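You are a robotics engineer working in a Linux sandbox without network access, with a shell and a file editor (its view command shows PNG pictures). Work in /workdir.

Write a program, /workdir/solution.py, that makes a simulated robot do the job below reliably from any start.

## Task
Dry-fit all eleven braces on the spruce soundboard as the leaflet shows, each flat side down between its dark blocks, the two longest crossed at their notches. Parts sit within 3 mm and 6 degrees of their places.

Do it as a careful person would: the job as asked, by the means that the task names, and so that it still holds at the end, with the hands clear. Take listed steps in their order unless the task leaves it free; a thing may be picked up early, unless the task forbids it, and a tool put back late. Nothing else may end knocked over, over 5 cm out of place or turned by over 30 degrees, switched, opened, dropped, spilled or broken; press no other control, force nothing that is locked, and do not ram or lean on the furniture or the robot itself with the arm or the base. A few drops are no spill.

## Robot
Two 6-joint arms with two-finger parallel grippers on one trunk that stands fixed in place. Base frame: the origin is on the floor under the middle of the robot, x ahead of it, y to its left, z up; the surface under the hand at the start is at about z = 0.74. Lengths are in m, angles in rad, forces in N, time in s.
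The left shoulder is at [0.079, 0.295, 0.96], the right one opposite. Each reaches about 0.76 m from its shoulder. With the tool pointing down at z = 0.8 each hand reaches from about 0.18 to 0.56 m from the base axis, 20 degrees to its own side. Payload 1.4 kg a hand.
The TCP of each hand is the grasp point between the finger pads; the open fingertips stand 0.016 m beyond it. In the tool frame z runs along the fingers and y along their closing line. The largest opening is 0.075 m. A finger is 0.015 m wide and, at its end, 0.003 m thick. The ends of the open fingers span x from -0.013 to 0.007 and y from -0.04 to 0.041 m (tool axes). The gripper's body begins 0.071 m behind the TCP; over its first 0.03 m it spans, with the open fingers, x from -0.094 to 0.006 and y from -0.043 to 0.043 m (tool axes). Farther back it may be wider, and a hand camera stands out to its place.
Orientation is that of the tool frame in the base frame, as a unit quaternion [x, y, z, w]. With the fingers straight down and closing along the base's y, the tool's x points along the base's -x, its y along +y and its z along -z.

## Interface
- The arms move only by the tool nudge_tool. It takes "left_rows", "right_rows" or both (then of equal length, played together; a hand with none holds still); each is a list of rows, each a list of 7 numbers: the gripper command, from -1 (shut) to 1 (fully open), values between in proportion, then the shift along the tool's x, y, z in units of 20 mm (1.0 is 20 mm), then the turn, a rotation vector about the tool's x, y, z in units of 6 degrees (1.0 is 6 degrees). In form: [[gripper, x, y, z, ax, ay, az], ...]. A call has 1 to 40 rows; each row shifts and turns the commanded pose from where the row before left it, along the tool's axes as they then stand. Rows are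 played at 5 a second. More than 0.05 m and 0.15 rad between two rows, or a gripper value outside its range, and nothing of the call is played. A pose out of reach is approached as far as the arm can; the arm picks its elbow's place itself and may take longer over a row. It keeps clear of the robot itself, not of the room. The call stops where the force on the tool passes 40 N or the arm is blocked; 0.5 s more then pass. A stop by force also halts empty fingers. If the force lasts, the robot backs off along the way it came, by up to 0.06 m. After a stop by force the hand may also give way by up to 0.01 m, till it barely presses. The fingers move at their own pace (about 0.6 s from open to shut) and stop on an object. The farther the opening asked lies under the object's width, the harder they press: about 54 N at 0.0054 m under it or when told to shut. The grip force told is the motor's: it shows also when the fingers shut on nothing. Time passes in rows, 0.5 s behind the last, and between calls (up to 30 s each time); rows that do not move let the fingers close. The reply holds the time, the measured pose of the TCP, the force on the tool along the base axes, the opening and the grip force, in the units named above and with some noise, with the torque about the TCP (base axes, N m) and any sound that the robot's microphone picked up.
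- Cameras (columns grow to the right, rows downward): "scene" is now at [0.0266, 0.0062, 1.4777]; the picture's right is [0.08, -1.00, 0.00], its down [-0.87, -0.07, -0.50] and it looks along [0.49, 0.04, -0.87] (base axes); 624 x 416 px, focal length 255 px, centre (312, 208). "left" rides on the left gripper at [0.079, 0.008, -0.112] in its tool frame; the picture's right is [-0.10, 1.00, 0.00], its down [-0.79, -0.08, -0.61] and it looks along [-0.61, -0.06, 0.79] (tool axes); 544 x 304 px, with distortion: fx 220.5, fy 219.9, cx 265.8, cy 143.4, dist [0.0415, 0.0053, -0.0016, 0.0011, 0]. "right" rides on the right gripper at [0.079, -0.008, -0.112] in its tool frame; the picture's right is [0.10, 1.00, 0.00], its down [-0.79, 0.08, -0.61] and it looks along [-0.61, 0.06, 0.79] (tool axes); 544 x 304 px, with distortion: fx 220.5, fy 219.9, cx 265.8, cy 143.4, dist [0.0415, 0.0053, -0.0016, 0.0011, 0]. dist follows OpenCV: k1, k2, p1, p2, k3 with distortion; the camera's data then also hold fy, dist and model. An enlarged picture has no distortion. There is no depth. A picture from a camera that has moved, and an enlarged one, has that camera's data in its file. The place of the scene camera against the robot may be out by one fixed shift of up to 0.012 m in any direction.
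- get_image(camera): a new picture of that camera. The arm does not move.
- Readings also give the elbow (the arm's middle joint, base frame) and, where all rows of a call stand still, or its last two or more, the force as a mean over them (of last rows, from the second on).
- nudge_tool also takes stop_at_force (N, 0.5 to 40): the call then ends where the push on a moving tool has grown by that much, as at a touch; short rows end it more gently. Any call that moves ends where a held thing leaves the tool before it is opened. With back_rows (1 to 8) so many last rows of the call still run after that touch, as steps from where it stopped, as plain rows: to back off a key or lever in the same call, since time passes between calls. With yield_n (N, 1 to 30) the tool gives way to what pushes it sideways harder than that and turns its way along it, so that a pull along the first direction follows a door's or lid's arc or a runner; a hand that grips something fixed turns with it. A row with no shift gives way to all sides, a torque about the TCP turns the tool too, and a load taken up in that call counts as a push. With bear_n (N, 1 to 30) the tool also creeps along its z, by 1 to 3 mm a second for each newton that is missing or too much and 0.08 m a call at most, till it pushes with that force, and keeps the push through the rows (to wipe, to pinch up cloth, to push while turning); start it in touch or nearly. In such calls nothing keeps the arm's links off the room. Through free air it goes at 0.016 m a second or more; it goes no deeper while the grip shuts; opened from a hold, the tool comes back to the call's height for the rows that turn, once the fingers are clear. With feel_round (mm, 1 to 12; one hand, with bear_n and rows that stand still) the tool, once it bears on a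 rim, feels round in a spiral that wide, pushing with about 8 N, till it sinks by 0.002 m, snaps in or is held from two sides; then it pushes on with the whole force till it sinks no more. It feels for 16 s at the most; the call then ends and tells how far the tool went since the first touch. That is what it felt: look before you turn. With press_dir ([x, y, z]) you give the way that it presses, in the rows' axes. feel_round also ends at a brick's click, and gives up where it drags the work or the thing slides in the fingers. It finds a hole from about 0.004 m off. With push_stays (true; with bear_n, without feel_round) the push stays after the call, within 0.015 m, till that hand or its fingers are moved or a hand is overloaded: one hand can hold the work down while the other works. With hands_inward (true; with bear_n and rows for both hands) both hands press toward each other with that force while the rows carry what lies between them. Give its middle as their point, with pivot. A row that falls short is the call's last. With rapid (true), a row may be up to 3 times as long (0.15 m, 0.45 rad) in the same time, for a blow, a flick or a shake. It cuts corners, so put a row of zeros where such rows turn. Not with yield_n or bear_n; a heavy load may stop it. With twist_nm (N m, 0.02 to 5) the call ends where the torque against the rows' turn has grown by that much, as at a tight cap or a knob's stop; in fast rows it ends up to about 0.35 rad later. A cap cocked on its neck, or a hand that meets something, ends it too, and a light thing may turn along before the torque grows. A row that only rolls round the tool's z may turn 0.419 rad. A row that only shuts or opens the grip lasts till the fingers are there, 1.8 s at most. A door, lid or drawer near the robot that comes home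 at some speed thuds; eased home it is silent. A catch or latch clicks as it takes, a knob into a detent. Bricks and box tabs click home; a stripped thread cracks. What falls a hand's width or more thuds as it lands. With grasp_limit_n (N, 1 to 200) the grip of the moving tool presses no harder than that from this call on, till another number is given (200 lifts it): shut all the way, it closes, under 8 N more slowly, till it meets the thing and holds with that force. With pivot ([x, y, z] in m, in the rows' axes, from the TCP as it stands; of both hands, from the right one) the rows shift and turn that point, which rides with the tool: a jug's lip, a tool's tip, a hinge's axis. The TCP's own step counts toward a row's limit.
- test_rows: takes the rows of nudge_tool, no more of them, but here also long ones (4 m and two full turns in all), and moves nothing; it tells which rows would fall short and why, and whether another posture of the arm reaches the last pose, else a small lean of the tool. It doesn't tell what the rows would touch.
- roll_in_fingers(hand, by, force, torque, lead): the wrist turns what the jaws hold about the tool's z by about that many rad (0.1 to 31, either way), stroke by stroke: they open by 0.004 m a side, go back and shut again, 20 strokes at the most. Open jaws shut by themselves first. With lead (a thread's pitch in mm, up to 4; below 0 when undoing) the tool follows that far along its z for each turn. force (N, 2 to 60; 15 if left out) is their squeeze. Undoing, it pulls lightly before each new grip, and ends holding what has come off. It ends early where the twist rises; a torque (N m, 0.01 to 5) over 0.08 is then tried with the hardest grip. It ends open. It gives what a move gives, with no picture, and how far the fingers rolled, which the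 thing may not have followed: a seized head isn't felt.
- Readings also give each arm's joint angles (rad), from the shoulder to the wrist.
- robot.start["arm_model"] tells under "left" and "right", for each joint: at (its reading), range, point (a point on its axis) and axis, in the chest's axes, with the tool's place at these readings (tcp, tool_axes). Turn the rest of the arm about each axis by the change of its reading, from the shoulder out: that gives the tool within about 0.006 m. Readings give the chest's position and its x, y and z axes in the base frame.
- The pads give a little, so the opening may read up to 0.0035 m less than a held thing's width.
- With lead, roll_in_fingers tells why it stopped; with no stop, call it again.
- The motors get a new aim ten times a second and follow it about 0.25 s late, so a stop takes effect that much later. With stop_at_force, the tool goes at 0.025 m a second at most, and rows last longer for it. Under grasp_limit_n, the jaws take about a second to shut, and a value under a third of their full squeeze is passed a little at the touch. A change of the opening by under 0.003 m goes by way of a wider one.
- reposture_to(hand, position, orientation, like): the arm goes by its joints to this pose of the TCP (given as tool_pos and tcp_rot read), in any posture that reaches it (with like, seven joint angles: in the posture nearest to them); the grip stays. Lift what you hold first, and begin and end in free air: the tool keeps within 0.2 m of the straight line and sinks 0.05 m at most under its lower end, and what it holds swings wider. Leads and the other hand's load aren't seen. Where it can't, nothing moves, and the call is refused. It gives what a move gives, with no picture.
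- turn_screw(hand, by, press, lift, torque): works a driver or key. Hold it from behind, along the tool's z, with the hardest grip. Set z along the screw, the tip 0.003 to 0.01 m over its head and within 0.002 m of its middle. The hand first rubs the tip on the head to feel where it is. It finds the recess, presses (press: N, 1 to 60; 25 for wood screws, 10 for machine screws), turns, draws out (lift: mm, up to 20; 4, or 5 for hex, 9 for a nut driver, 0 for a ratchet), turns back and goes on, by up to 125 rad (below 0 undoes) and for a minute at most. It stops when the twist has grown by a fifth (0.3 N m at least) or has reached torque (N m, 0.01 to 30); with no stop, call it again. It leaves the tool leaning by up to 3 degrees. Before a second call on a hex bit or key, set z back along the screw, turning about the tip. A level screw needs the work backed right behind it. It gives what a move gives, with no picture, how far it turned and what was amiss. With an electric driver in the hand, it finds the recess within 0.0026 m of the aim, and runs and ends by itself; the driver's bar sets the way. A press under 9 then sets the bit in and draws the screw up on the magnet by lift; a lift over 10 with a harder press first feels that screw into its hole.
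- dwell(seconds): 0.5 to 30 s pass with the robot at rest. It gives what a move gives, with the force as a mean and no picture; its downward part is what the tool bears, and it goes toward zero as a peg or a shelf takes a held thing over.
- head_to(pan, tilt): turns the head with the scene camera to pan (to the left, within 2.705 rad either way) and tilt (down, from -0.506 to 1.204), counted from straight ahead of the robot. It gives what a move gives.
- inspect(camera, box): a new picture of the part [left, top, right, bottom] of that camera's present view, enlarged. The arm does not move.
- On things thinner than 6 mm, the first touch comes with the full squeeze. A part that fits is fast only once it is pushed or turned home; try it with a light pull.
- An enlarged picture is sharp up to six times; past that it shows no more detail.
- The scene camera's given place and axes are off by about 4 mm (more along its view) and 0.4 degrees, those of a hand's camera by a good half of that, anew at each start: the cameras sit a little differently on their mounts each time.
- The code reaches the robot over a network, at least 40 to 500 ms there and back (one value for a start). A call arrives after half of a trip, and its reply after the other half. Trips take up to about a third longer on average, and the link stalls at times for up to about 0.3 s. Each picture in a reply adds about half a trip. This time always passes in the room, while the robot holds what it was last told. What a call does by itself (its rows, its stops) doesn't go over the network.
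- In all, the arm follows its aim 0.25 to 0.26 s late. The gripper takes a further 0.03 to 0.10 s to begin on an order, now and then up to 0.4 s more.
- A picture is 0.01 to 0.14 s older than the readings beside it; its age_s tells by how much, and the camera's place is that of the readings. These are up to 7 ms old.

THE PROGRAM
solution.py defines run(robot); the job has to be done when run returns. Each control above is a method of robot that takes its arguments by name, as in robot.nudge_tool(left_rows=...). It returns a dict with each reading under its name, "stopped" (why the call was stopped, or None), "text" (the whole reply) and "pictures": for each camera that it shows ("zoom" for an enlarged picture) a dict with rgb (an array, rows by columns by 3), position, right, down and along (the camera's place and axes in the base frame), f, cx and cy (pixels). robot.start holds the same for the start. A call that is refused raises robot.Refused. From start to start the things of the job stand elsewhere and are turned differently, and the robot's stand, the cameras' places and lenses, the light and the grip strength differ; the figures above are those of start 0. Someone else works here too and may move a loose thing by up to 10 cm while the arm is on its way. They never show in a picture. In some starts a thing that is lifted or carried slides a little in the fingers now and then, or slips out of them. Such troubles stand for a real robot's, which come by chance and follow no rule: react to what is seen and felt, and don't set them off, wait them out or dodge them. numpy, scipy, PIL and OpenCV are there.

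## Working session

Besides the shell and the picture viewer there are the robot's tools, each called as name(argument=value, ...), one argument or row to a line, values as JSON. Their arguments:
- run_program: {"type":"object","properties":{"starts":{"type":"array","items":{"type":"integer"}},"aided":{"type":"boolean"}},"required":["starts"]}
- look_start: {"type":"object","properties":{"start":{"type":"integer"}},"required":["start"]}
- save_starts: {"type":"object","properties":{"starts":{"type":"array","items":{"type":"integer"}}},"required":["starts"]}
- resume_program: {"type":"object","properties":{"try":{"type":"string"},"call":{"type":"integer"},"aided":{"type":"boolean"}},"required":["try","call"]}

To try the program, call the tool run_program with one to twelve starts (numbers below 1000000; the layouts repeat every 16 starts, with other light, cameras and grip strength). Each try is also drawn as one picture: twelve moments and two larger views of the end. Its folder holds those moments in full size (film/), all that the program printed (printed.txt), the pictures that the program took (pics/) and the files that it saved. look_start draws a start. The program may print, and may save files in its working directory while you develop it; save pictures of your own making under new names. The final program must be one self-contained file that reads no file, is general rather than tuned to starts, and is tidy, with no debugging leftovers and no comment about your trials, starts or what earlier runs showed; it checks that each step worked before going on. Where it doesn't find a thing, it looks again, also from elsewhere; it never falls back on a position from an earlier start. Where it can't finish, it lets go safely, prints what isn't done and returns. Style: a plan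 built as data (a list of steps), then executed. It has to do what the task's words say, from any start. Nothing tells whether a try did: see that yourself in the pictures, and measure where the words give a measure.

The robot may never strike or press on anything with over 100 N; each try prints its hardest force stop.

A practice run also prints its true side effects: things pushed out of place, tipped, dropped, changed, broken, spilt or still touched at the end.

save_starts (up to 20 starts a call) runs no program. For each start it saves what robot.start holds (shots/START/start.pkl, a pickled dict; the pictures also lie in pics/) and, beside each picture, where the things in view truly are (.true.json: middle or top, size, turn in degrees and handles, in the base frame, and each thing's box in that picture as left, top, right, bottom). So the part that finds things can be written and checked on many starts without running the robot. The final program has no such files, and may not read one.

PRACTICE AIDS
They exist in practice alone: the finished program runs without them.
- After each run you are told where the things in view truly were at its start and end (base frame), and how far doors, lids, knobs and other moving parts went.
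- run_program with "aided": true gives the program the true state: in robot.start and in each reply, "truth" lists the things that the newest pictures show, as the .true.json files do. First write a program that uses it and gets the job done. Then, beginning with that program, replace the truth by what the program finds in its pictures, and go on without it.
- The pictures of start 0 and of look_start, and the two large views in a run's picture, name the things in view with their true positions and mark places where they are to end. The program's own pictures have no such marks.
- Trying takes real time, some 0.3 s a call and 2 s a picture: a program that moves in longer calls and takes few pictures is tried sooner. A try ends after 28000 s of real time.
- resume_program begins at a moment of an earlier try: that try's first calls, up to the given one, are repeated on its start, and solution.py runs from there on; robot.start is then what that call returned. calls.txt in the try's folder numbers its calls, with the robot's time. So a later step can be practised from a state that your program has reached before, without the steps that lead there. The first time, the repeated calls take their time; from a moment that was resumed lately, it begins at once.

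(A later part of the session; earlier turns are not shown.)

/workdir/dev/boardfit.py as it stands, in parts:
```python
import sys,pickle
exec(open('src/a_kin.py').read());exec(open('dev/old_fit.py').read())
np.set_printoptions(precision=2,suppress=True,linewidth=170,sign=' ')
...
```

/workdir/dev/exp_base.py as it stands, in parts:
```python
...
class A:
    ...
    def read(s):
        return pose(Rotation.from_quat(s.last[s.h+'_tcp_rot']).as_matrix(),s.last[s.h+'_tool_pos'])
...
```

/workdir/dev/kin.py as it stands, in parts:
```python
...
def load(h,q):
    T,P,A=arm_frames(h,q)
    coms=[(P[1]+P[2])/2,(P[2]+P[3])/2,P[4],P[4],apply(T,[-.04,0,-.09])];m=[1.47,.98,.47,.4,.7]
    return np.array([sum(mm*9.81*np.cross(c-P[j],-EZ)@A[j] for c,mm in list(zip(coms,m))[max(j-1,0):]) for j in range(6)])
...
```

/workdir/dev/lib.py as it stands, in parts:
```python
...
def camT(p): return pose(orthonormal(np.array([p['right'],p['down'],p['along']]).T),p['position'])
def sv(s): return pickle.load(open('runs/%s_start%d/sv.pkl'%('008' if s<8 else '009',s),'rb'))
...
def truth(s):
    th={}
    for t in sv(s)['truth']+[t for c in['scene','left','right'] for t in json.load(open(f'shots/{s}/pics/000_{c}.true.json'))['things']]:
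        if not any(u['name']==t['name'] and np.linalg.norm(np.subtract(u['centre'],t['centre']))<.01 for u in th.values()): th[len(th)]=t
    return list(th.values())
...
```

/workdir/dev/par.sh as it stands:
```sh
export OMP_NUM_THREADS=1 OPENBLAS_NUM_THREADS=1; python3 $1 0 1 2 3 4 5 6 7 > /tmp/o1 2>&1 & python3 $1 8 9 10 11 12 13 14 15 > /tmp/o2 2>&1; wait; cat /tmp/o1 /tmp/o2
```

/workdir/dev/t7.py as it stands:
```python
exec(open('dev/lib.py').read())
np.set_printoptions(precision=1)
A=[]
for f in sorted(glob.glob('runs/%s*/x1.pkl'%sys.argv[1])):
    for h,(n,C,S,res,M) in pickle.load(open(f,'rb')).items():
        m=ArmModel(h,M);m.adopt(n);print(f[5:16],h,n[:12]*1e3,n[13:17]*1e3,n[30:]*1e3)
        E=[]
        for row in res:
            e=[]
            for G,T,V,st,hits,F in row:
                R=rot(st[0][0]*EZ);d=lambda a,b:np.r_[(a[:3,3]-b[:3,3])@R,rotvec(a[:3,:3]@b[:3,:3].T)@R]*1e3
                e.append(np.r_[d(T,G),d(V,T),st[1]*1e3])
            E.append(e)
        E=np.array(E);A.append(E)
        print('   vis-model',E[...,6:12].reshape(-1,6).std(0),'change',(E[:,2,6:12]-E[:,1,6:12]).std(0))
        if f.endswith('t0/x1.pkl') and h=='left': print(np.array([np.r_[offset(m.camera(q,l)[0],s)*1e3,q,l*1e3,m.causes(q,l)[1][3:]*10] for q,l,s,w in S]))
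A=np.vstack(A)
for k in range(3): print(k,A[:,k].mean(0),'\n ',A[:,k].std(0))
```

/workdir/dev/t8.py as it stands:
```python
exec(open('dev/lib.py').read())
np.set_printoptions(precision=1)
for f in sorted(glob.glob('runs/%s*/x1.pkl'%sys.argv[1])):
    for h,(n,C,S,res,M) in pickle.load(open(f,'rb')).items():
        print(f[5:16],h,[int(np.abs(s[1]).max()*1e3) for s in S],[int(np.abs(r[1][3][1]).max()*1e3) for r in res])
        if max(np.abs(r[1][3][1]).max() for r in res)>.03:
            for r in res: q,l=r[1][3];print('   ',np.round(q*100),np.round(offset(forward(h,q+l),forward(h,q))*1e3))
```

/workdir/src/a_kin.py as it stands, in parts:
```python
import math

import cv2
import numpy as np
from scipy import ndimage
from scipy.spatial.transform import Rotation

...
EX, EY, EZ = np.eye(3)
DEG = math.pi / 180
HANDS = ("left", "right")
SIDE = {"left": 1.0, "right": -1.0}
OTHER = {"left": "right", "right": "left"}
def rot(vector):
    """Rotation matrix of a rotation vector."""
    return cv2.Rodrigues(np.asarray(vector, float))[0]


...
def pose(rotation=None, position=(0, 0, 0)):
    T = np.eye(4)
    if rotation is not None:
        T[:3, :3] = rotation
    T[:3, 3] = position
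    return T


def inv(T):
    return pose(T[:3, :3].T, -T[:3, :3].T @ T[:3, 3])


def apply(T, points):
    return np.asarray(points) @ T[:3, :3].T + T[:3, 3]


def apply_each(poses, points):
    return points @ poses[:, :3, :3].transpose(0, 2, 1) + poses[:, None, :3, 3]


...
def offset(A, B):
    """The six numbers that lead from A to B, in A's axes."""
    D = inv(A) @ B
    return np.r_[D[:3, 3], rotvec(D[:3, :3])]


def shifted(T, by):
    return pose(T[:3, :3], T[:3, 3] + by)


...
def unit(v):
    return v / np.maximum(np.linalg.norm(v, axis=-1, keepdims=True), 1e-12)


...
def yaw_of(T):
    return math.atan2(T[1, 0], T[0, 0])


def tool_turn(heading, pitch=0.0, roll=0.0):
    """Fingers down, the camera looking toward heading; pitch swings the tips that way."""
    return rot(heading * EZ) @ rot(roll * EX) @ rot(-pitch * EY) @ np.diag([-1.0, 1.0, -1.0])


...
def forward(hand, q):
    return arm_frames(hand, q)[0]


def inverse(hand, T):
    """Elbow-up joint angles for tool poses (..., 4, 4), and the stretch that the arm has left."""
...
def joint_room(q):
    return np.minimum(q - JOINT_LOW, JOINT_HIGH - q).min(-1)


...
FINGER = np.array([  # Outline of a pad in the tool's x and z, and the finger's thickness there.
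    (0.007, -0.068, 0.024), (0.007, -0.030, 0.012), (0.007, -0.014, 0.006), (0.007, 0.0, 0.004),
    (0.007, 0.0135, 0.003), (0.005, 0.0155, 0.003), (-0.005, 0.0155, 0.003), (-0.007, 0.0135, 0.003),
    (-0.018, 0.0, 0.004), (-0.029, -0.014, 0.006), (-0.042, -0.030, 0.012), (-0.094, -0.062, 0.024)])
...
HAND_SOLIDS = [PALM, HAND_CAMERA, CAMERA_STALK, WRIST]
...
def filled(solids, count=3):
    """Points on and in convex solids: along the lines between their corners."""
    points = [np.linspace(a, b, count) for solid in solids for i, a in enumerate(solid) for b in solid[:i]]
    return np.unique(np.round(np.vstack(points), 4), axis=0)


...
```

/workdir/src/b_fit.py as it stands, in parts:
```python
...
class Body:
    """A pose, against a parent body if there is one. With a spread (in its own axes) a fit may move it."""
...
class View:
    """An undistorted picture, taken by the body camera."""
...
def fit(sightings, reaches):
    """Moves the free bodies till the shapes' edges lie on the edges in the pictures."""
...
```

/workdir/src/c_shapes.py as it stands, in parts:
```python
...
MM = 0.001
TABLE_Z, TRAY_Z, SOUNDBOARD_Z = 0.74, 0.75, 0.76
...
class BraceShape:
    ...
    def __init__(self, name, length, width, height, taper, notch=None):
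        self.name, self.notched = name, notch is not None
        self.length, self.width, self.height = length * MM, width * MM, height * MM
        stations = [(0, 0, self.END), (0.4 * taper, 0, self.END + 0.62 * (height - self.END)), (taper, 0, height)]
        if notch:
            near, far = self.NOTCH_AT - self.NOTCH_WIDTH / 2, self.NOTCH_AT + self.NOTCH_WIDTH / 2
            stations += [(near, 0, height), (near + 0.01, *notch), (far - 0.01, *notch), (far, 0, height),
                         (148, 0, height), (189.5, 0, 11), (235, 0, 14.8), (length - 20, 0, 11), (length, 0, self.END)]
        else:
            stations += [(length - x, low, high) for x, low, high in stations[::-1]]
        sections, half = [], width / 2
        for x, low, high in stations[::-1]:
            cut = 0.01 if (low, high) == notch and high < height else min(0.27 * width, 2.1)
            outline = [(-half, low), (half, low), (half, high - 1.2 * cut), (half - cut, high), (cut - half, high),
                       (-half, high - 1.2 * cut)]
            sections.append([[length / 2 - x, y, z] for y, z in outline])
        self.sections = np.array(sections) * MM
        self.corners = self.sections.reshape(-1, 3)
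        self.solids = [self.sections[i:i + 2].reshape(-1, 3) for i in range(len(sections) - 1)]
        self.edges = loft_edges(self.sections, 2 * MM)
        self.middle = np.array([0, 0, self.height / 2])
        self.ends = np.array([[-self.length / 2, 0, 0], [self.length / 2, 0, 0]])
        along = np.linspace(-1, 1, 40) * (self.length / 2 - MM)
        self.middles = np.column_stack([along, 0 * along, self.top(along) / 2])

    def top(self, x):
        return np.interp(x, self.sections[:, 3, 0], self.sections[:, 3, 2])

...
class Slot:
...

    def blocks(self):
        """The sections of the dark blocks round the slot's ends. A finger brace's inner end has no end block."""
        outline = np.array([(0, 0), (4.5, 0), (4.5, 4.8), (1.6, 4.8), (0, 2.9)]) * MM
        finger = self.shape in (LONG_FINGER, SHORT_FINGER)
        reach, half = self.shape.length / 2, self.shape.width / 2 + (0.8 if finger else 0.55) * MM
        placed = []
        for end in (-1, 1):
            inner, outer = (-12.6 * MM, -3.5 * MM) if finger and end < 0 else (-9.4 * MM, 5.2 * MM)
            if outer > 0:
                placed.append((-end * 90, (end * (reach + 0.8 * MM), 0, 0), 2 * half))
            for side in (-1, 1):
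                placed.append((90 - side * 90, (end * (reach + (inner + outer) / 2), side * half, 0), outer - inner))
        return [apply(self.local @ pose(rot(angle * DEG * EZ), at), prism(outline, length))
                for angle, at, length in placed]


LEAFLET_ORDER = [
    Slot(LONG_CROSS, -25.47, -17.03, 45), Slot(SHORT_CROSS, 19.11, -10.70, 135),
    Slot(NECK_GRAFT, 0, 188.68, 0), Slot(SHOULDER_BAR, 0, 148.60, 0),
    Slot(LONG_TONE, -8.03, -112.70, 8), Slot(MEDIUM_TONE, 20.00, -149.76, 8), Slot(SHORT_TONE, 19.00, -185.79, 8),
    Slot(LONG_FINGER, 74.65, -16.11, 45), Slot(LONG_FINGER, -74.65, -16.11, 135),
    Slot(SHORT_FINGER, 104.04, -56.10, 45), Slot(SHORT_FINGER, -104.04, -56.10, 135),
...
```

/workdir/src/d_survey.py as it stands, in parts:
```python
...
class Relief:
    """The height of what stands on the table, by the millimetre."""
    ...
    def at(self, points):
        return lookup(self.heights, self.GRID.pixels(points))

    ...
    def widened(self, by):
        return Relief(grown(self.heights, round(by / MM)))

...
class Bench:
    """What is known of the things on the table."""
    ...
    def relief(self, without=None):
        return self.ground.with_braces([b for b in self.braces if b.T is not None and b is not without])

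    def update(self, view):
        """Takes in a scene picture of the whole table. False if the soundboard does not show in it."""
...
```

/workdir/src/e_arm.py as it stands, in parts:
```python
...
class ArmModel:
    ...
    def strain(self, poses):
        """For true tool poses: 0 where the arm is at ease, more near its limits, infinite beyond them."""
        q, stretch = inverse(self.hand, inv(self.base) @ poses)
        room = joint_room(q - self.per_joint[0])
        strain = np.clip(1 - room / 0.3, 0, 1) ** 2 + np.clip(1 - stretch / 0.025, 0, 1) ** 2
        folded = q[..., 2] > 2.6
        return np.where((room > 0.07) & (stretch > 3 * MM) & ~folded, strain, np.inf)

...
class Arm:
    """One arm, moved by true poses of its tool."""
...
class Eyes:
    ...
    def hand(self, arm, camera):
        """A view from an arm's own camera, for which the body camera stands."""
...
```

View /workdir/dev/m12.png

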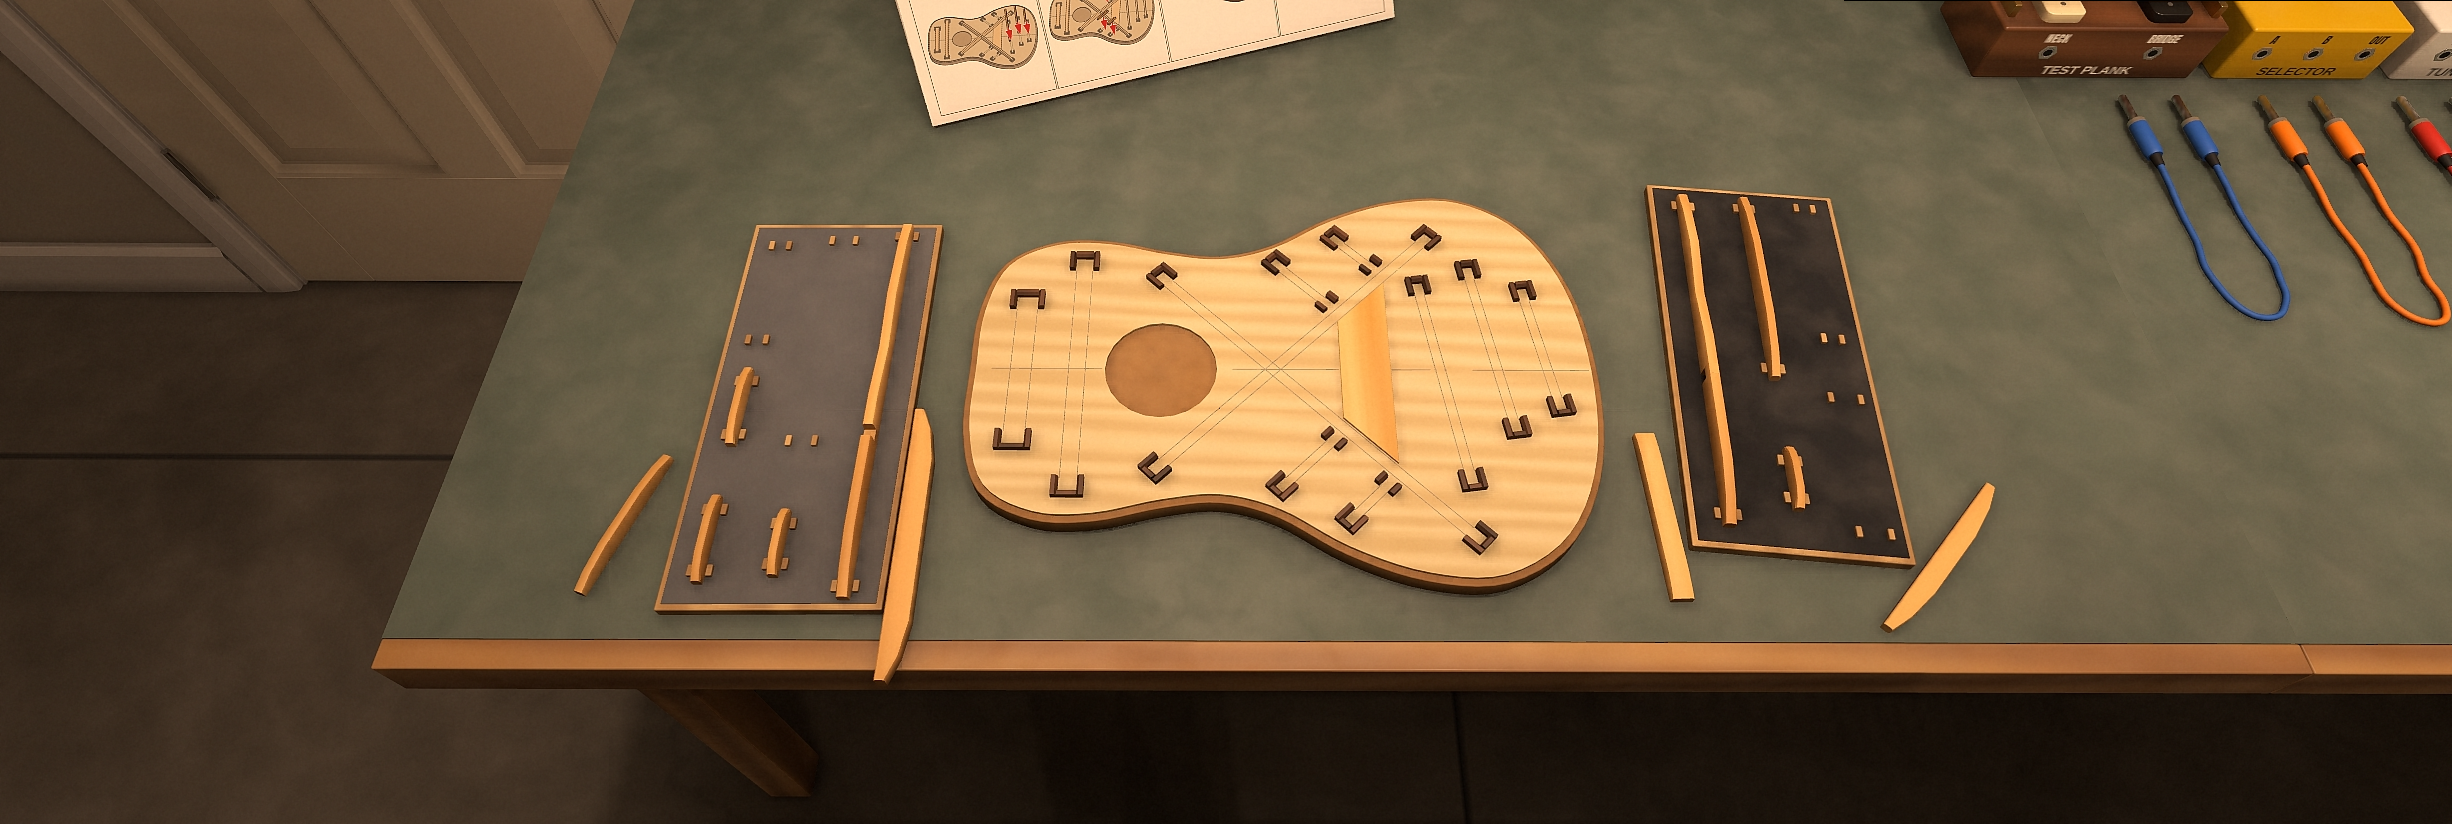

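```bash
cd /workdir && python3 dev/t8.py 010; sed -i 's/        E=np.array(E);A.append(E)/        E=np.array(E)\n        if np.abs(E[...,12:]).max()<60: A.append(E)/; /f.endswith/d' dev/t7.py && python3 dev/t7.py 010 | tail -8; python3 - <<'E'
exec(open('dev/lib.py').read())
d=pickle.load(open('runs/010_start0/x1.pkl','rb'))
n,C,S,res,M=d['right']
for q,l,s,w in S: print(q,l*1e3,forward('right',q)[:3,3])
E
```

```text
010_start0/ left [10, 4, 13, 4, 18, 3, 12, 5, 11, 6, 12, 2] [6, 5, 6, 2, 3, 4, 3, 2, 5, 3]
010_start0/ right [11, 6, 11, 5, 27, 4, 90, 167, 110, 95, 104, 154] [85, 96, 159, 123, 105, 110, 100, 125, 104, 215]
    [  96.   62.  165.   74.  -56. -159.] [-22.  -3.  10. -15.  36. 113.]
    [ 54.  51. 187.  70.   7. -61.] [ -9. -13.   5. -86.  -3.  81.]
    [  77.  101.   98.   56.   40.   46.] [  9. -31. -24.  35. -79.  71.]
    [  37.   23.  236.   34.   66.  122.] [ 14.  -5.  -1.  62. -89.  53.]
    [ 61.  34. 223. -10.   7.  -9.] [  1. -22.   0.  -6. -56. 103.]
    [  31.   82.  136.   92.    8. -139.] [-25.  -6.   4. -50.  70.  85.]
    [  38.   52.  189.   69.    8. -114.] [-15. -10.   9. -63.  52.  88.]
    [ 88.  88. 116.  76. -10. -60.] [-19. -27.  -4. -48. -29.  99.]
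    [  71.   79.  137.   83.  -54. -151.] [-23.  -8.  13.  -7.  51. 106.]
    [  71.  104.   86.   86.   11.    5.] [  1. -35. -12. -27. -70.  94.]
010_start3/ left [13, 3, 15, 3, 47, 3, 10, 19, 16, 6, 19, 7] [5, 2, 4, 5, 4, 11, 2, 20, 2, 2]
010_start3/ right [16, 2, 17, 3, 14, 9, 20, 5, 18, 3, 11, 6] [4, 3, 8, 2, 4, 4, 4, 8, 4, 3]
010_start9/ left [16, 4, 17, 2, 17, 3, 18, 6, 19, 16, 2] [4, 5, 2, 5, 4, 3, 1, 2, 4, 4]
010_start9/ right [10, 4, 16, 6, 10, 2, 13, 3, 14, 4, 11, 4] [6, 1, 4, 1, 2, 5, 6, 3, 3, 2]
010_start9/ right [ 16.5  -2.8  -2.9  -2.  -12.1  -2.9  -2.9  -0.7   2.4  47.5   0.3 -15.4] [ 0.8  0.2  5.   9.2] [-2.3 -1.   3.5 -5.6 -0.1  1. ]
   vis-model [ 0.5  0.6  0.3  1.   1.6  1.9] change [ 0.4  0.7  0.3  0.9  2.1  2.3]
0 [-1.2  0.2 -1.6 -0.1  4.7 -0.1  0.  -0.  -0.  -0.2  0.4 -0.1 -0.3 -1.9 -2.8  0.   0.1  0.4] 
  [ 0.7  0.9  1.1  2.   2.9  2.5  0.5  1.   0.4  1.8  1.7  2.3  1.3  1.9  4.   3.2  1.6  1.7]
1 [-1.   0.1 -1.3 -0.4  3.8 -0.7 -0.   0.1 -0.1 -0.1  0.6 -0.1 -0.3 -1.5 -2.9  0.7  0.5  0.8] 
  [ 0.7  0.7  1.3  2.2  3.6  2.5  0.6  0.6  0.4  1.5  1.8  2.3  1.2  2.5  4.2  3.4  1.9  1.7]
2 [-0.3  0.2  0.9 -0.1 -0.9  0.3 -0.   0.1 -0.2  0.   0.9 -0.  -0.3  3.1 -2.3 -0.2  0.1  0.2] 
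  [ 0.8  0.6  1.6  1.9  4.   2.   0.5  0.7  0.3  1.6  1.8  1.7  1.   3.   3.2  3.1  1.7  1.8]
[ 0.57  0.41  1.83  1.17 -0.14 -1.55] [ 2.96  9.47 -7.1  11.63 11.24 -7.56] [ 0.29 -0.13  0.86]
[ 0.83  0.86  1.08  0.9   0.27 -1.65] [-0.96  1.35 -6.71  2.75  3.93  2.23] [ 0.36  0.16  0.89]
[ 0.92 -0.02  2.33  1.01 -0.67 -1.56] [  9.41 -11.83   7.23  10.02 -11.22 -10.03] [ 0.23 -0.19  0.88]
[ 1.29  0.97  0.86  1.33 -0.59 -1.39] [-0.49  2.16  1.92  1.01  0.02  5.14] [ 0.25  0.14  0.87]
[ 1.    1.04  0.76  1.11  0.11 -1.32] [ -5.07  27.21 -17.11  -1.33  12.2   -0.33] [ 0.3   0.19  0.87]
[ 0.59  0.1   2.32  0.01 -0.18  0.16] [-0.68 -3.49 -4.75  1.11 -0.92  0.08] [ 0.39 -0.12  0.87]
[ 1.23  0.67  1.54  1.01 -0.26  0.32] [ 71.46  77.04 -73.71  90.13 -35.59  22.4 ] [ 0.23  0.02  0.84]
[ 0.14  0.9   1.09  1.16  0.36  0.68] [  94.91   50.7  -167.47  122.84  -85.71  -14.7 ] [ 0.49 -0.21  0.84]
[ 0.35 -0.21  2.53  0.62  0.71  0.88] [110.3   14.5  -86.9   99.22 -69.66  -8.24] [ 0.22 -0.15  0.87]
[ 1.22 -0.06  2.41  0.52 -0.25  1.02] [ 62.05  49.88 -73.67  95.87 -19.25  27.57] [ 0.22 -0.08  0.87]
[ 0.01  0.35  1.96  0.43  0.66  1.11] [ 104.27   12.64 -102.55   98.57  -82.67   15.66] [ 0.46 -0.22  0.87]
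[ 0.34  0.89  1.08  0.96  0.4   1.39] [  92.91   67.78 -154.09  124.1   -79.82    8.11] [ 0.54 -0.1   0.85]
```

```bash
cd /workdir && cat > src/f_plan.py <<'E'


# ---------------------------------------------------------------- choosing grips and places

PAD_POINT = np.array([0, 0, 0.010])  # Where the pads bear on a brace, in the tool's axes.
TIP_HEIGHT = 2 * MM
PITCHES = np.array([0, 14, -14, 27, -27, 37, 45]) * DEG
PLAYS = np.array([0, 2.5, 4.5, 7, 10]) * MM  # Room between a brace and each open finger ...
PLAY_COSTS = np.array([np.inf, 2.0, 0.5, 0.1, 0])  # ... and what speaks against having no more.


@functools.cache
def grips(shape, quarter):
    """The grips from above on a brace rolled by quarter: tool poses in its frame, widths held and costs."""
    reach, pad = shape.length / 2 - 9 * MM, np.insert(FINGER[:, :2], 1, 0, axis=1)
    found = []
    for x in np.linspace(-reach, reach, 2 * min(int(reach / (3 * MM)), 16) + 1):
        height = shape.top(x)
        if abs(x - shape.notch) < 15 * MM or (quarter % 2 == 0 and height < min(10.5 * MM, shape.height)):
            continue
        for heading, pitch in itertools.product((0, math.pi), PITCHES):
            R = tool_turn(heading, pitch)
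            G = inv(shape.rolled(quarter)) @ pose(R, (x - (R @ PAD_POINT)[0], 0, TIP_HEIGHT - (pad @ R[2]).min()))
            if quarter % 2:
                G[2, 3] = height / 2
            marks = apply(inv(G), shape.marks)
            mark_in_view = ((marks[:, 0] > 0.008) & (marks[:, 0] < 0.06)).any()
            cost = pitch ** 2 + 6 * (x / shape.length) ** 2 + 0.5 * (not mark_in_view)
            found.append((G, height if quarter % 2 else shape.width, cost))
    return tuple(np.array(column) for column in zip(*found))


def gripped_quarter(hold):
    """The roll in which a held brace would lie if it were put down with the fingers from above."""
    return round(math.atan2(-hold[2, 1], -hold[2, 2]) / (math.pi / 2)) % 4


def squared(shape, hold):
    """A brace's pose in the tool's axes once the closing pads have centred it and turned it flat to them."""
    footing = hold @ inv(shape.rolled(gripped_quarter(hold)))
    grip = apply(inv(hold), PAD_POINT)[0] * EX
    grip[2] = shape.top(grip[0]) / 2
    across = footing[:3, 1] * np.sign(footing[1, 1])
    R = rot(unit(np.cross(across, EY)) * math.acos(min(across[1], 1.0))) @ hold[:3, :3]
    return pose(R, apply(hold, grip) * [1, 0, 1] - R @ grip)


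class Room:
    """Tells where a hand fits among the things on the table."""
    RIM = np.vstack([np.linspace(a, b, 5) for a, b in zip(FINGER, FINGER[1:])])
    FINGERS = np.array([(x, side * (1e-6 + outer * thick), z) for x, z, thick in RIM
                        for outer in (0, 1) for side in (-1, 1)])
    HAND = filled(HAND_SOLIDS)

    def __init__(self, relief):
        self.relief, self.near, self.far = relief, relief.widened(MM), relief.widened(12 * MM)

    def play(self, poses, widths):
        """For tool poses round things of these widths: the index of the largest play that the fingers can have."""
        points = apply_each(poses, self.HAND)
        free = (points[..., 2] > self.far.at(points) + 4 * MM).all(1)
        count = np.zeros(len(poses), int)
        for play in PLAYS:
            spread = (np.broadcast_to(widths, len(poses)) / 2 + play)[:, None, None] * np.sign(self.FINGERS) * EY
            points = apply_each(poses, self.FINGERS + spread)
            free &= (points[..., 2] > self.near.at(points) - MM).all(1)
            count += free
        return np.maximum(count - 1, 0)

    def opening(self, T, width):
        return width + 2 * PLAYS[max(self.play(T[None], width)[0], 1)]

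    def effort(self, arm, poses, widths):
        """What speaks against each of these tool poses; infinite where the hand cannot get or does not fit."""
        effort = arm.model.strain(poses)
        raised = poses.copy()
        raised[:, 2, 3] = Arm.CRUISE_Z + 0.02
        effort = np.maximum(effort, 0.5 * arm.model.strain(raised))
        able = np.isfinite(effort)
        effort[able] += PLAY_COSTS[self.play(poses[able], np.broadcast_to(widths, len(poses))[able])]
        return effort


Pick = collections.namedtuple("Pick", "cost arm grip hold width")  # grip: the tool's pose in the brace's frame.
Put = collections.namedtuple("Put", "cost T")
Meeting = collections.namedtuple("Meeting", "cost T grip width")


class Planner:
    """Chooses how to bring one brace nearer to its slot or, if it has none, out of the way."""
    REGRIP_COST, DETOUR_COST = 2.0, 6.0

    def __init__(self, arms, bench, brace, slot):
        self.arms, self.bench, self.brace, self.shape = arms, bench, brace, brace.shape
        self.room = Room(bench.relief(without=brace))
        self.seats = [] if slot is None else slot.seats(bench.soundboard)

    def picks(self, T, rolls=(0,)):
        """The ways to grip the brace at the pose T, best first. A rolled tool reaches farther across a brace."""
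        G, widths, costs = grips(self.shape, self.shape.footing(T)[1])
        low_edge = apply(inv(T), self.shape.footing(T)[0][:3, 3] + 3 * MM * EZ)
        found = []
        for arm, roll in itertools.product(self.arms.values(), rolls):
            rolled = pose(rot(roll * EX), low_edge + abs(roll) * 7 * MM * T[2, :3]) @ pose(None, -low_edge) @ G
            total = costs + self.room.effort(arm, T @ rolled, widths) + 4 * abs(roll)
            found += [Pick(total[i], arm, rolled[i], inv(G[i]), widths[i]) for i in np.flatnonzero(np.isfinite(total))]
        return sorted(found, key=lambda pick: pick.cost)

    def seat(self, arm, hold):
        """The better way round to put the held brace in its slot, or None if that grip does not allow it."""
        if not self.seats or gripped_quarter(hold):
            return None
        poses = np.array([shifted(T @ inv(hold), max(TIP_HEIGHT - tip_height(hold), 0) * EZ) for T in self.seats])
        efforts = self.room.effort(arm, poses, self.shape.width)
        return Put(efforts.min(), self.seats[efforts.argmin()]) if np.isfinite(efforts.min()) else None

    @functools.cached_property
    def free_spots(self):
        """Level places with room round them, as footing frames, and what speaks against going on from each."""
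        xs, ys, yaws = np.arange(0.2, 0.66, 0.015), np.arange(-0.5, 0.5, 0.02), np.arange(0, 360, 15) * DEG
        spots = np.repeat([pose(rot(yaw * EZ)) for yaw in yaws], len(xs) * len(ys), 0)
        spots[:, :2, 3] = np.tile(list(itertools.product(xs, ys)), (len(yaws), 1))
        spots[:, 2, 3] = self.room.relief.at(spots[:, :3, 3])
        highest = self.room.relief.widened(self.shape.width / 2 + 7 * MM)
        lowest = Relief(-self.room.relief.heights * self.bench.clear).widened(self.shape.width / 2 + 10 * MM)
        for count in (3, int(self.shape.length / (10 * MM)) + 2):
            along = apply_each(spots, np.linspace(*self.shape.ends, count))
            spots = spots[highest.at(along).max(1) + lowest.at(along).max(1) < MM]
        central = np.linalg.norm(spots[:, :2, 3] - (0.33, 0), axis=1)
        onward = self.DETOUR_COST + 10 * central if self.seats else np.zeros(len(spots))
        G, widths, costs = grips(self.shape, 0)
        for arm, seat in itertools.product(self.arms.values(), self.seats):
            totals = costs + self.room.effort(arm, seat @ G, widths)
            for i in best_of_each_turn(G, totals):
                onward = np.minimum(onward, totals[i] + 2 * arm.model.strain(spots @ G[i]))
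        on_spruce = spots[:, 2, 3] > SOUNDBOARD_Z - MM
        return spots, onward + central + on_spruce * (0.5 if self.seats else np.inf)

    def spot(self, arm, hold):
        """Where best to put the held brace down, to grip it anew."""
        spots, onward = self.free_spots
        quarter = gripped_quarter(hold)
        lying = spots @ self.shape.rolled(quarter)
        poses = lying @ inv(hold)
        poses[:, 2, 3] += max(TIP_HEIGHT - tip_height(hold @ inv(self.shape.rolled(quarter))), 0)
        best = np.argsort(onward + arm.model.strain(poses))[:300]
        totals = onward[best] + 2 * self.room.effort(arm, poses[best], self.shape.across(quarter)[0])
        return Put(totals.min(), lying[best[totals.argmin()]]) if np.isfinite(totals).any() else None

    def meeting(self, giver, hold):
        """Where the other hand can take over a brace held on its side, gripping it a quarter turn nearer upright."""
        taker = self.arms[OTHER[giver.hand]]
        G, widths, _ = grips(self.shape, 1 if gripped_quarter(hold) == 2 else 0)
        apart = (apply_each(G, PAD_POINT[None])[:, 0] - apply(inv(hold), PAD_POINT))[:, 0] * np.sign(hold[0, 0])
        costs = np.abs(apart - 0.04) + np.abs(G[:, 0, 3]) / 2
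        costs[(apart < 0.019) | (G[:, 0, 0] * np.sign(hold[0, 0]) > -0.99)] = np.inf
        if not np.isfinite(costs.min()):
            return None
        grip, random = G[costs.argmin()], np.random.default_rng(0)
        up = -unit((grip[:3, 2] + hold[2, :3]) * [0, 1, 1])
        level = pose(np.array([EX, np.cross(up, EX), up])) @ pose(None, -grip[:3, 3])
        frames = np.tile(np.eye(4), (1500, 1, 1))
        angles = random.uniform(-1, 1, (len(frames), 2)) * (0.3, math.pi)
        frames[:, :3, :3] = Rotation.from_euler("xz", angles).as_matrix()
        frames[:, :3, 3] = random.uniform((0.28, -0.3, 0.83), (0.6, 0.3, 0.83), (len(frames), 3))
        giving, taking = frames @ level @ inv(hold), frames @ level @ grip
        totals = giver.model.strain(giving) + taker.model.strain(taking) + angles[:, 0] ** 2
        totals += 2 + SIDE[giver.hand] * 1.4 * (giving[:, 1, 2] - taking[:, 1, 2])
        totals += 2 * np.linalg.norm(frames[:, :2, 3] - self.bench.soundboard[:2, 3], axis=1)
        for arm, poses in ((giver, giving), (taker, taking)):
            totals += arm.model.strain(poses @ STAND_OFF) + PLAY_COSTS[self.room.play(poses, 0.03)]
        best = totals.argmin()
        cost = totals[best] + 30 * costs.min()
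        return Meeting(cost, frames[best] @ level, grip, widths[costs.argmin()]) if np.isfinite(cost) else None

    def pick(self):
        """The best grip on the brace where it lies, with a view to what follows; None if there is none."""
        upright = self.shape.footing(self.brace.T)[1] == 0
        picks = self.picks(self.brace.T)
        if not picks and upright:
            picks = self.picks(self.brace.T, np.array([12, -12, 24, -24, 36, -36, 48, -48]) * DEG)
        options = [(pick, self.seat(pick.arm, pick.hold), 0) for pick in picks]
        if not any(put and pick.cost + put.cost < self.REGRIP_COST for pick, put, _ in options):
            for arm in self.arms.values():
                own = [pick for pick in picks if pick.arm is arm]
                if upright:
                    turns = best_of_each_turn([pick.hold for pick in own], [pick.cost for pick in own])
                    options += [(own[i], self.spot(arm, own[i].hold), self.REGRIP_COST) for i in turns]
                else:
                    own = [pick for pick in own if pick.hold[2, 0] * pick.hold[0, 0] > -0.3]
                    options += [(pick, self.meeting(arm, pick.hold), 0) for pick in own[:12]]
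        options = [(pick.cost + then.cost + extra, pick) for pick, then, extra in options if then]
        return min(options, key=lambda option: option[0])[1] if options else next(iter(picks), None)


STAND_OFF = pose(None, -0.05 * EZ)


def tip_height(hold):
    """How far the fingertips stay above the underside of a brace that stands in them."""
    return apply(inv(hold), np.insert(FINGER[:, :2], 1, 0, axis=1))[:, 2].min()


def best_of_each_turn(poses, costs):
    """Among poses with a finite cost, the index of the cheapest for each orientation."""
    best = {}
    for i in np.argsort(costs):
        if np.isfinite(costs[i]):
            best.setdefault(tuple(np.round(poses[i][:3, :3], 2).ravel()), i)
    return list(best.values())
E
python3 - <<'E'
import re
p='src/a_kin.py';s=open(p).read()
s=s.replace("import math\n","import collections\nimport functools\nimport itertools\nimport math\n",1).replace("from scipy import ndimage\n","from scipy.spatial import cKDTree\n")
open(p,'w').write(s)
p='src/c_shapes.py';s=open(p).read()
s=s.replace("""        along = np.linspace(-1, 1, 40)""","""        self.notch = self.length / 2 - self.NOTCH_AT * MM if notch else np.inf
        self.marks = np.vstack([self.ends] + [self.notch * EX for _ in range(self.notched)])
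        along = np.linspace(-1, 1, 40)""")
s=s.replace("""    def blocks(self):
""","""    def seats(self, soundboard):
        \"\"\"The poses in which a brace sits here: one without a notch fits either way round.\"\"\"
        turns = (0,) if self.shape.notched else (0, math.pi)
        return [soundboard @ self.local @ pose(rot(turn * EZ)) for turn in turns]

    def blocks(self):
""")
open(p,'w').write(s)
E
grep -n ndimage src/*.py; python3 --version
cat > dev/mkb.py <<'E'
exec(open('dev/lib.py').read())
for s in map(int,sys.argv[1:]):
    m=sv(s)['mosaic'];v=View(m,Body(np.eye(4),[.004,.004,.008,.007,.007,.007],Body(camT(m))))
    b=Bench();b.update(v)
    pickle.dump((b.scene_error,b.soundboard,b.trays,[r.T for r in b.braces],b.ground.heights,b.clear),open('/tmp/bench%d.pkl'%s,'wb'))
E
sh dev/par.sh dev/mkb.py
cat >> dev/lib.py <<'E'
def bench_of(s):
    b=Bench();b.scene_error,b.soundboard,b.trays,Ts,h,b.clear=pickle.load(open('/tmp/bench%d.pkl'%s,'rb'));b.ground=Relief(h)
    for r,T in zip(b.braces,Ts): r.T=T
    return b
class FakeRobot:
    def __init__(s,k): s.start=pickle.load(open('shots/%d/start.pkl'%k,'rb'))
def arms_of(s):
    r=FakeRobot(s);return {h:Arm(r,h,dict(r.start)) for h in HANDS}
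E
cat > dev/t9.py <<'E'
exec(open('dev/lib.py').read())
def d(p): 
    G=inv(p.hold);return '%s%+.0f/%.0f%s'%(p.arm.hand[0].upper(),apply(G,PAD_POINT)[0]*1e3,math.asin(-G[0,2]*np.sign(G[0,0]))/DEG,'' if np.allclose(G,p.grip) else ' roll%.0f'%(np.linalg.norm(offset(G,p.grip)[3:])/DEG))
for s in map(int,sys.argv[1:]):
    b=bench_of(s);arms=arms_of(s);out=[];t0=time.time()
    for k,(slot,br) in enumerate(zip(LEAFLET_ORDER,b.braces)):
        o='%d:'%k
        for n in range(4):
            P=Planner(arms,b,br,slot);p=P.pick()
            if p is None: o+='NOPICK';break
            o+=d(p)+('(%.1f)'%p.cost if p.cost>1.2 else '');arm,hold=p.arm,p.hold
            if gripped_quarter(hold):
                m=P.meeting(arm,hold)
                if m: arm,hold=arms[OTHER[arm.hand]],inv(m.grip);o+=' HO(%.1f,%.0f)'%(m.cost,m.grip[0,3]*1e3)
            put=P.seat(arm,hold)
            if put: o+=('[%.1f]'%put.cost if put.cost>.7 else '');break
            put=P.spot(arm,hold)
            if put is None: o+='NOSPOT';break
            br.T=put.T;o+='>(%.2f,%.2f,%.2f)>'%tuple(put.T[:3,3])
        br.T=slot.seats(b.soundboard)[0];out.append(o)
    print(s,'%.0fs'%(time.time()-t0),' '.join(out))
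E
sh dev/par.sh dev/t9.py
```

```text
Python 3.13.15
0 2s 0:L+0/-0 1:R+42/0 2:R-3/0>(0.26,0.04,0.74)>L+3/-0 3:L-39/0 4:R-29/0 5:R+12/37 6:L-6/37 7:L+0/0 8:L+0/0 9:R+0/14 10:L+0/0
1 6s 0:L+0/-0 1:L+102/45(1.7) 2:R-3/0>(0.31,0.06,0.74)>L+3/-0 3:L-39/0 4:R-29/0 5:R-16/0 6:L+6/14 HO(1.0,-31) 7:L-0/-14 8:L+0/0 9:R+0/27 10:L+0/0
2 4s 0:L+91/-14 1:R+0/-0 2:R-10/37 3:L-83/14(3.1)>(0.31,0.02,0.74)>L-39/0 4:R+28/-0 5:R-12/27 6:L-3/14>(0.32,0.00,0.74)>R+0/-0 7:L+0/0>(0.32,0.00,0.74)>R+3/14 8:L+0/14 9:L+0/0>(0.34,0.00,0.74)>R+4/27 10:R+0/0
3 6s 0:L-0/14NOSPOT 1:R-0/14>(0.38,-0.38,0.74)>L+119/45(2.2) 2:R-3/14>(0.40,0.06,0.74)>L+3/14 3:L-33/37 4:R-29/14 5:R-12/27 6:L+0/0>(0.40,0.02,0.74)>R+0/27 7:L+0/14>(0.38,-0.02,0.74)>R+6/45 8:L+0/14 9:L-7/14>(0.38,0.00,0.74)>L+0/0>(0.38,0.00,0.74)>L+0/0>(0.38,0.00,0.74)>L+0/0>(0.38,0.00,0.74)> 10:R+0/0
4 4s 0:L+0/-0 1:R-0/14 2:R-3/0>(0.31,0.00,0.74)>L+3/-0 3:L-39/0 4:R-29/0 5:R-12/27 6:L+0/0>(0.32,0.02,0.74)>R+0/-0 7:L+0/0>(0.32,0.00,0.74)>R+0/27 8:L+0/0 9:L+4/-14>(0.32,0.00,0.74)>R+0/27 10:R+0/0
5 3s 0:L+0/-0 1:R+9/-0>(0.34,-0.22,0.74)>L-9/37 2:R+0/27>(0.35,0.12,0.74)>L+3/-0 3:L-39/0 4:R-19/45 5:R-16/14 6:NOPICK 7:L+0/45 8:L+3/14 9:R+11/45 10:L+7/14
6 4s 0:L+0/-0 1:L+85/45(1.4) 2:R-3/0>(0.29,0.10,0.74)>L+3/-0 3:L-39/14 4:R-29/0 5:R-16/14 6:L+0/37 roll12(1.3) 7:L+0/0 8:L+0/0 9:L+0/0>(0.29,0.06,0.74)>R-0/37 10:R+0/0
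7 5s 0:L+0/-0 1:L+119/45(2.1) 2:R+3/-0>(0.34,0.06,0.74)>L-3/0 3:L-39/0 4:R-29/14 5:R-16/14 6:L-19/14 roll24(2.0)>(0.34,0.00,0.74)>R-0/14 7:L+0/0>(0.34,0.02,0.74)>R-0/37 8:L+9/14 HO(1.0,-19)>(0.34,0.00,0.74)>R-3/-0 9:L+0/0>(0.34,0.02,0.74)>R-0/37 10:R+0/0
8 12s 0:L+54/-14 1:R+0/-0>(0.34,0.06,0.74)>L+42/-14>(0.35,0.10,0.74)>L+0/27 2:R-3/0>(0.34,0.00,0.74)>L+3/-0 3:L-39/0 4:R-76/0>(0.36,0.02,0.74)>L+28/14 HO(1.4,66)>(0.34,0.00,0.74)>R-29/0 5:R-12/27 6:L+0/27>(0.34,0.00,0.74)>R-0/14 7:L+0/0>(0.34,0.00,0.74)>R-0/37 8:L-3/14 9:R+0/0>(0.34,0.00,0.74)>R+0/37 10:L+7/14
9 3s 0:L+0/-0 1:R+0/-0 2:R-10/27 3:L-39/0 4:R-29/14 5:R-16/14 6:L+0/0>(0.28,0.00,0.74)>R+0/-0 7:L+0/0>(0.28,0.00,0.74)>R-0/14 8:L-3/0 9:L+0/0>(0.28,0.00,0.74)>R-0/14 10:R+0/0
10 3s 0:L+0/-0 1:R+0/27>(0.29,0.22,0.74)>L-25/14 2:R-3/14>(0.32,0.08,0.74)>L+3/-0 3:L-39/0 4:R-29/0 5:R-16/0 6:L-9/45 roll12(1.5) 7:L+0/-27 8:L+0/0 9:R+0/14>(0.31,0.02,0.74)>R-4/27 10:L+0/0
11 3s 0:L+0/-0>(0.34,-0.02,0.74)>R+54/14 1:R+42/14 2:R-7/37 3:L-39/14 4:R-24/27 roll24(2.4) 5:R+0/45 6:L+0/0>(0.34,0.00,0.74)>R+6/-0 7:L+0/0>(0.34,0.00,0.74)>R+0/27 8:L+0/27 9:R+0/27 10:L+0/27
12 9s 0:L-0/14>(0.52,0.42,0.74)>L+9/-0>(0.52,0.42,0.74)>L+9/-0>(0.52,0.42,0.74)>L+9/-0>(0.52,0.42,0.74)> 1:R+0/27 2:R-36/14>(0.34,0.00,0.74)>L+10/-0 3:L-61/14 HO(2.2,-83)>(0.34,-0.02,0.74)>L-39/0 4:R-29/14 5:R+16/0 HO(1.0,-24)>(0.34,0.00,0.74)>R-16/0 6:L+0/0>(0.34,0.00,0.74)>R+6/-0 7:L+0/0>(0.34,0.00,0.74)>R+0/27 8:L+0/14 9:L+0/0>(0.34,0.00,0.74)>R+4/27 10:R+0/0
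13 3s 0:L+0/-0 1:R+9/14 2:R-3/0>(0.31,0.00,0.74)>L+3/-0 3:L-39/0 4:R-29/14 5:R-16/0 6:L+9/27>(0.32,0.02,0.74)>R+0/-0 7:L+0/0>(0.32,0.00,0.74)>R+0/27 8:L+0/0 9:L+0/14>(0.32,0.02,0.74)>R+0/27 10:R+0/0
14 3s 0:L+0/-0 1:L+85/37 2:R-3/0>(0.29,0.10,0.74)>L+3/-0 3:L-39/0 4:R-29/0 5:R-16/14 6:L+0/37 7:L+0/0 8:L+0/0 9:L+0/0>(0.29,0.06,0.74)>R-0/37 10:R-4/14
15 3s 0:L+0/-0 1:R+0/-0 2:R-3/0>(0.26,0.02,0.74)>L+3/-0 3:L-39/0 4:R-29/0 5:R-16/0 6:L+0/0>(0.28,0.04,0.74)>R+0/-0 7:L+6/-14 8:L+0/0 9:R+4/14 10:L+0/0
```

```bash
cd /workdir && cat > dev/t10.py <<'E'
exec(open('dev/lib.py').read())
for s in range(16):
    b=bench_of(s);t=[u for u in truth(s) if 'soundboard' in u['name']]
    print(s,np.round(b.soundboard[:2,3],3).tolist(),round(yaw_of(b.soundboard)/DEG,1),[(u['name'],u['centre']) for u in t])
for s,k in((3,9),(3,0),(3,1),(12,0),(3,7)):
    b=bench_of(s);arms=arms_of(s);slot=LEAFLET_ORDER[k];G,w,c=grips(slot.shape,0)
    for h,a in arms.items():
        for seat in slot.seats(b.soundboard)[:1]:
            q,st=inverse(h,inv(a.model.base)@seat@G);ok=joint_room(q)>.07;i=np.argsort(-np.where(ok,st,-9))[:60:6]
            print(s,k,h,['%.0f/%.0f:%.0f'%(apply(G[j],PAD_POINT)[0]*1e3,math.asin(-G[j][0,2]*np.sign(G[j][0,0]))/DEG,st[j]*1e3) for j in i if ok[j]])
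E
python3 dev/t10.py;  python3 dev/t7.py 010 | grep start
```

```text
0 [0.411, 0.043] 0.1 [('spruce soundboard', [0.405, 0.05, 0.752])]
1 [0.454, 0.051] -0.0 [('spruce soundboard', [0.455, 0.05, 0.752])]
2 [0.46, -0.052] 0.1 [('spruce soundboard', [0.455, -0.05, 0.752])]
3 [0.562, 0.05] -0.3 []
4 [0.457, -0.008] -0.0 [('spruce soundboard', [0.455, 0.0, 0.752])]
5 [0.514, 0.103] 0.0 []
6 [0.46, 0.1] -0.0 [('spruce soundboard', [0.455, 0.1, 0.752])]
7 [0.501, 0.053] 0.2 []
8 [0.507, -0.003] 0.1 [('spruce soundboard', [0.505, 0.0, 0.752])]
9 [0.412, -0.055] -0.3 [('spruce soundboard', [0.405, -0.05, 0.752])]
10 [0.467, 0.053] -0.3 [('spruce soundboard', [0.455, 0.05, 0.752])]
11 [0.509, -0.092] -0.1 []
12 [0.504, -0.047] -0.1 [('spruce soundboard', [0.505, -0.05, 0.752])]
13 [0.461, -0.001] -0.0 [('spruce soundboard', [0.455, 0.0, 0.752])]
14 [0.46, 0.102] 0.3 [('spruce soundboard', [0.455, 0.1, 0.752])]
15 [0.41, 0.006] -0.1 [('spruce soundboard', [0.405, 0.0, 0.752])]
3 9 left ['-14/45:-106', '7/45:-107', '-4/-27:-109', '-14/37:-112', '7/37:-115', '-4/-14:-118', '14/-14:-121', '7/27:-125', '-4/-0:-131', '14/-0:-136']
3 9 right ['-14/45:14', '7/45:-6', '-4/37:-25', '-14/27:-55', '7/27:-75', '-4/14:-119', '-14/0:-167', '7/0:-188']
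3 0 left ['18/45:15', '-27/45:13', '-9/-27:12', '72/45:12', '9/37:11', '18/37:10', '-72/37:10', '-63/27:9', '-54/-27:9', '-109/-0:8']
3 0 right ['-136/45:230', '-127/37:190', '-100/37:164', '-82/37:147', '-63/37:129', '-45/37:111', '-72/27:96', '-118/14:84', '0/37:67', '18/37:50']
3 1 left ['127/45:205', '119/37:168', '94/37:146', '42/45:130', '51/37:108', '0/45:91', '-17/45:76', '0/37:62', '85/14:46', '68/14:31']
3 1 right ['-42/45:-70', '-68/45:-70', '-34/-27:-72', '-9/-27:-72', '0/-27:-73', '-76/-27:-74', '42/-14:-74', '51/-14:-75', '60/-14:-75', '85/0:-75']
12 0 left ['127/45:-14', '82/45:-16', '136/-27:-16', '109/37:-17', '54/37:-18', '-136/-14:-18', '82/-14:-19', '-127/27:-19', '-100/27:-19', '-91/27:-20']
12 0 right ['-136/45:317', '-127/37:280', '-100/37:256', '-82/37:240', '-63/37:224', '-45/37:207', '-72/27:191', '-118/14:179', '0/37:165', '18/37:148']
3 7 left ['-19/45:-57', '0/45:-58', '-16/-27:-60', '-3/-27:-61', '16/-27:-63', '-6/37:-65', '-19/-14:-68', '-9/-14:-70', '9/-14:-73', '19/-14:-75']
3 7 right ['-19/45:29', '0/45:11', '16/45:-4', '-3/37:-16', '16/37:-34', '-6/27:-54', '13/27:-72', '-9/14:-106', '9/14:-125', '-13/0:-163']
010_start0/ left [  4.   -5.    0.2   1.6 -19.4  -1.2  -1.2  13.7   2.7  -8.   14.6  56.5] [ 0.4 -0.3  5.4 10.2] [-1.6  1.9  4.1  0.2  0.6  0.7]
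010_start0/ right [  9.9  -5.4  -1.8  -2.3 -15.3   0.5   0.5  -0.1   3.7  15.1  10.7  72.9] [  0.8   0.3   5.   10. ] [ 1.9 -0.7 -3.1 -5.1  2.2  0.4]
010_start3/ left [ -9.7   3.1  -0.8  -1.6  -8.6  -0.5  -0.5   1.1 -13.7 -50.8   1.3  -8.3] [ 0.9 -0.8  5.9  9.6] [-1.   2.  -1.  -0.2  0.1  0.6]
010_start3/ right [ 19.2   1.2  -5.3  -9.  -12.9 -12.7 -12.7  -4.1  -4.7  64.   56.8  14.4] [  0.9   0.5   4.7  11. ] [ 0.6 -0.9 -2.9 -3.1 -3.9 -3.3]
010_start9/ left [  9.5  -2.3  -1.2   2.6 -20.7  -2.2  -2.2   8.    0.9   4.9  -5.1 -19.5] [ 0.8  0.1  5.4  8.6] [ 1.7  2.2 -5.2 -3.1  1.3  0.4]
010_start9/ right [ 16.5  -2.8  -2.9  -2.  -12.1  -2.9  -2.9  -0.7   2.4  47.5   0.3 -15.4] [ 0.8  0.2  5.   9.2] [-2.3 -1.   3.5 -5.6 -0.1  1. ]
```

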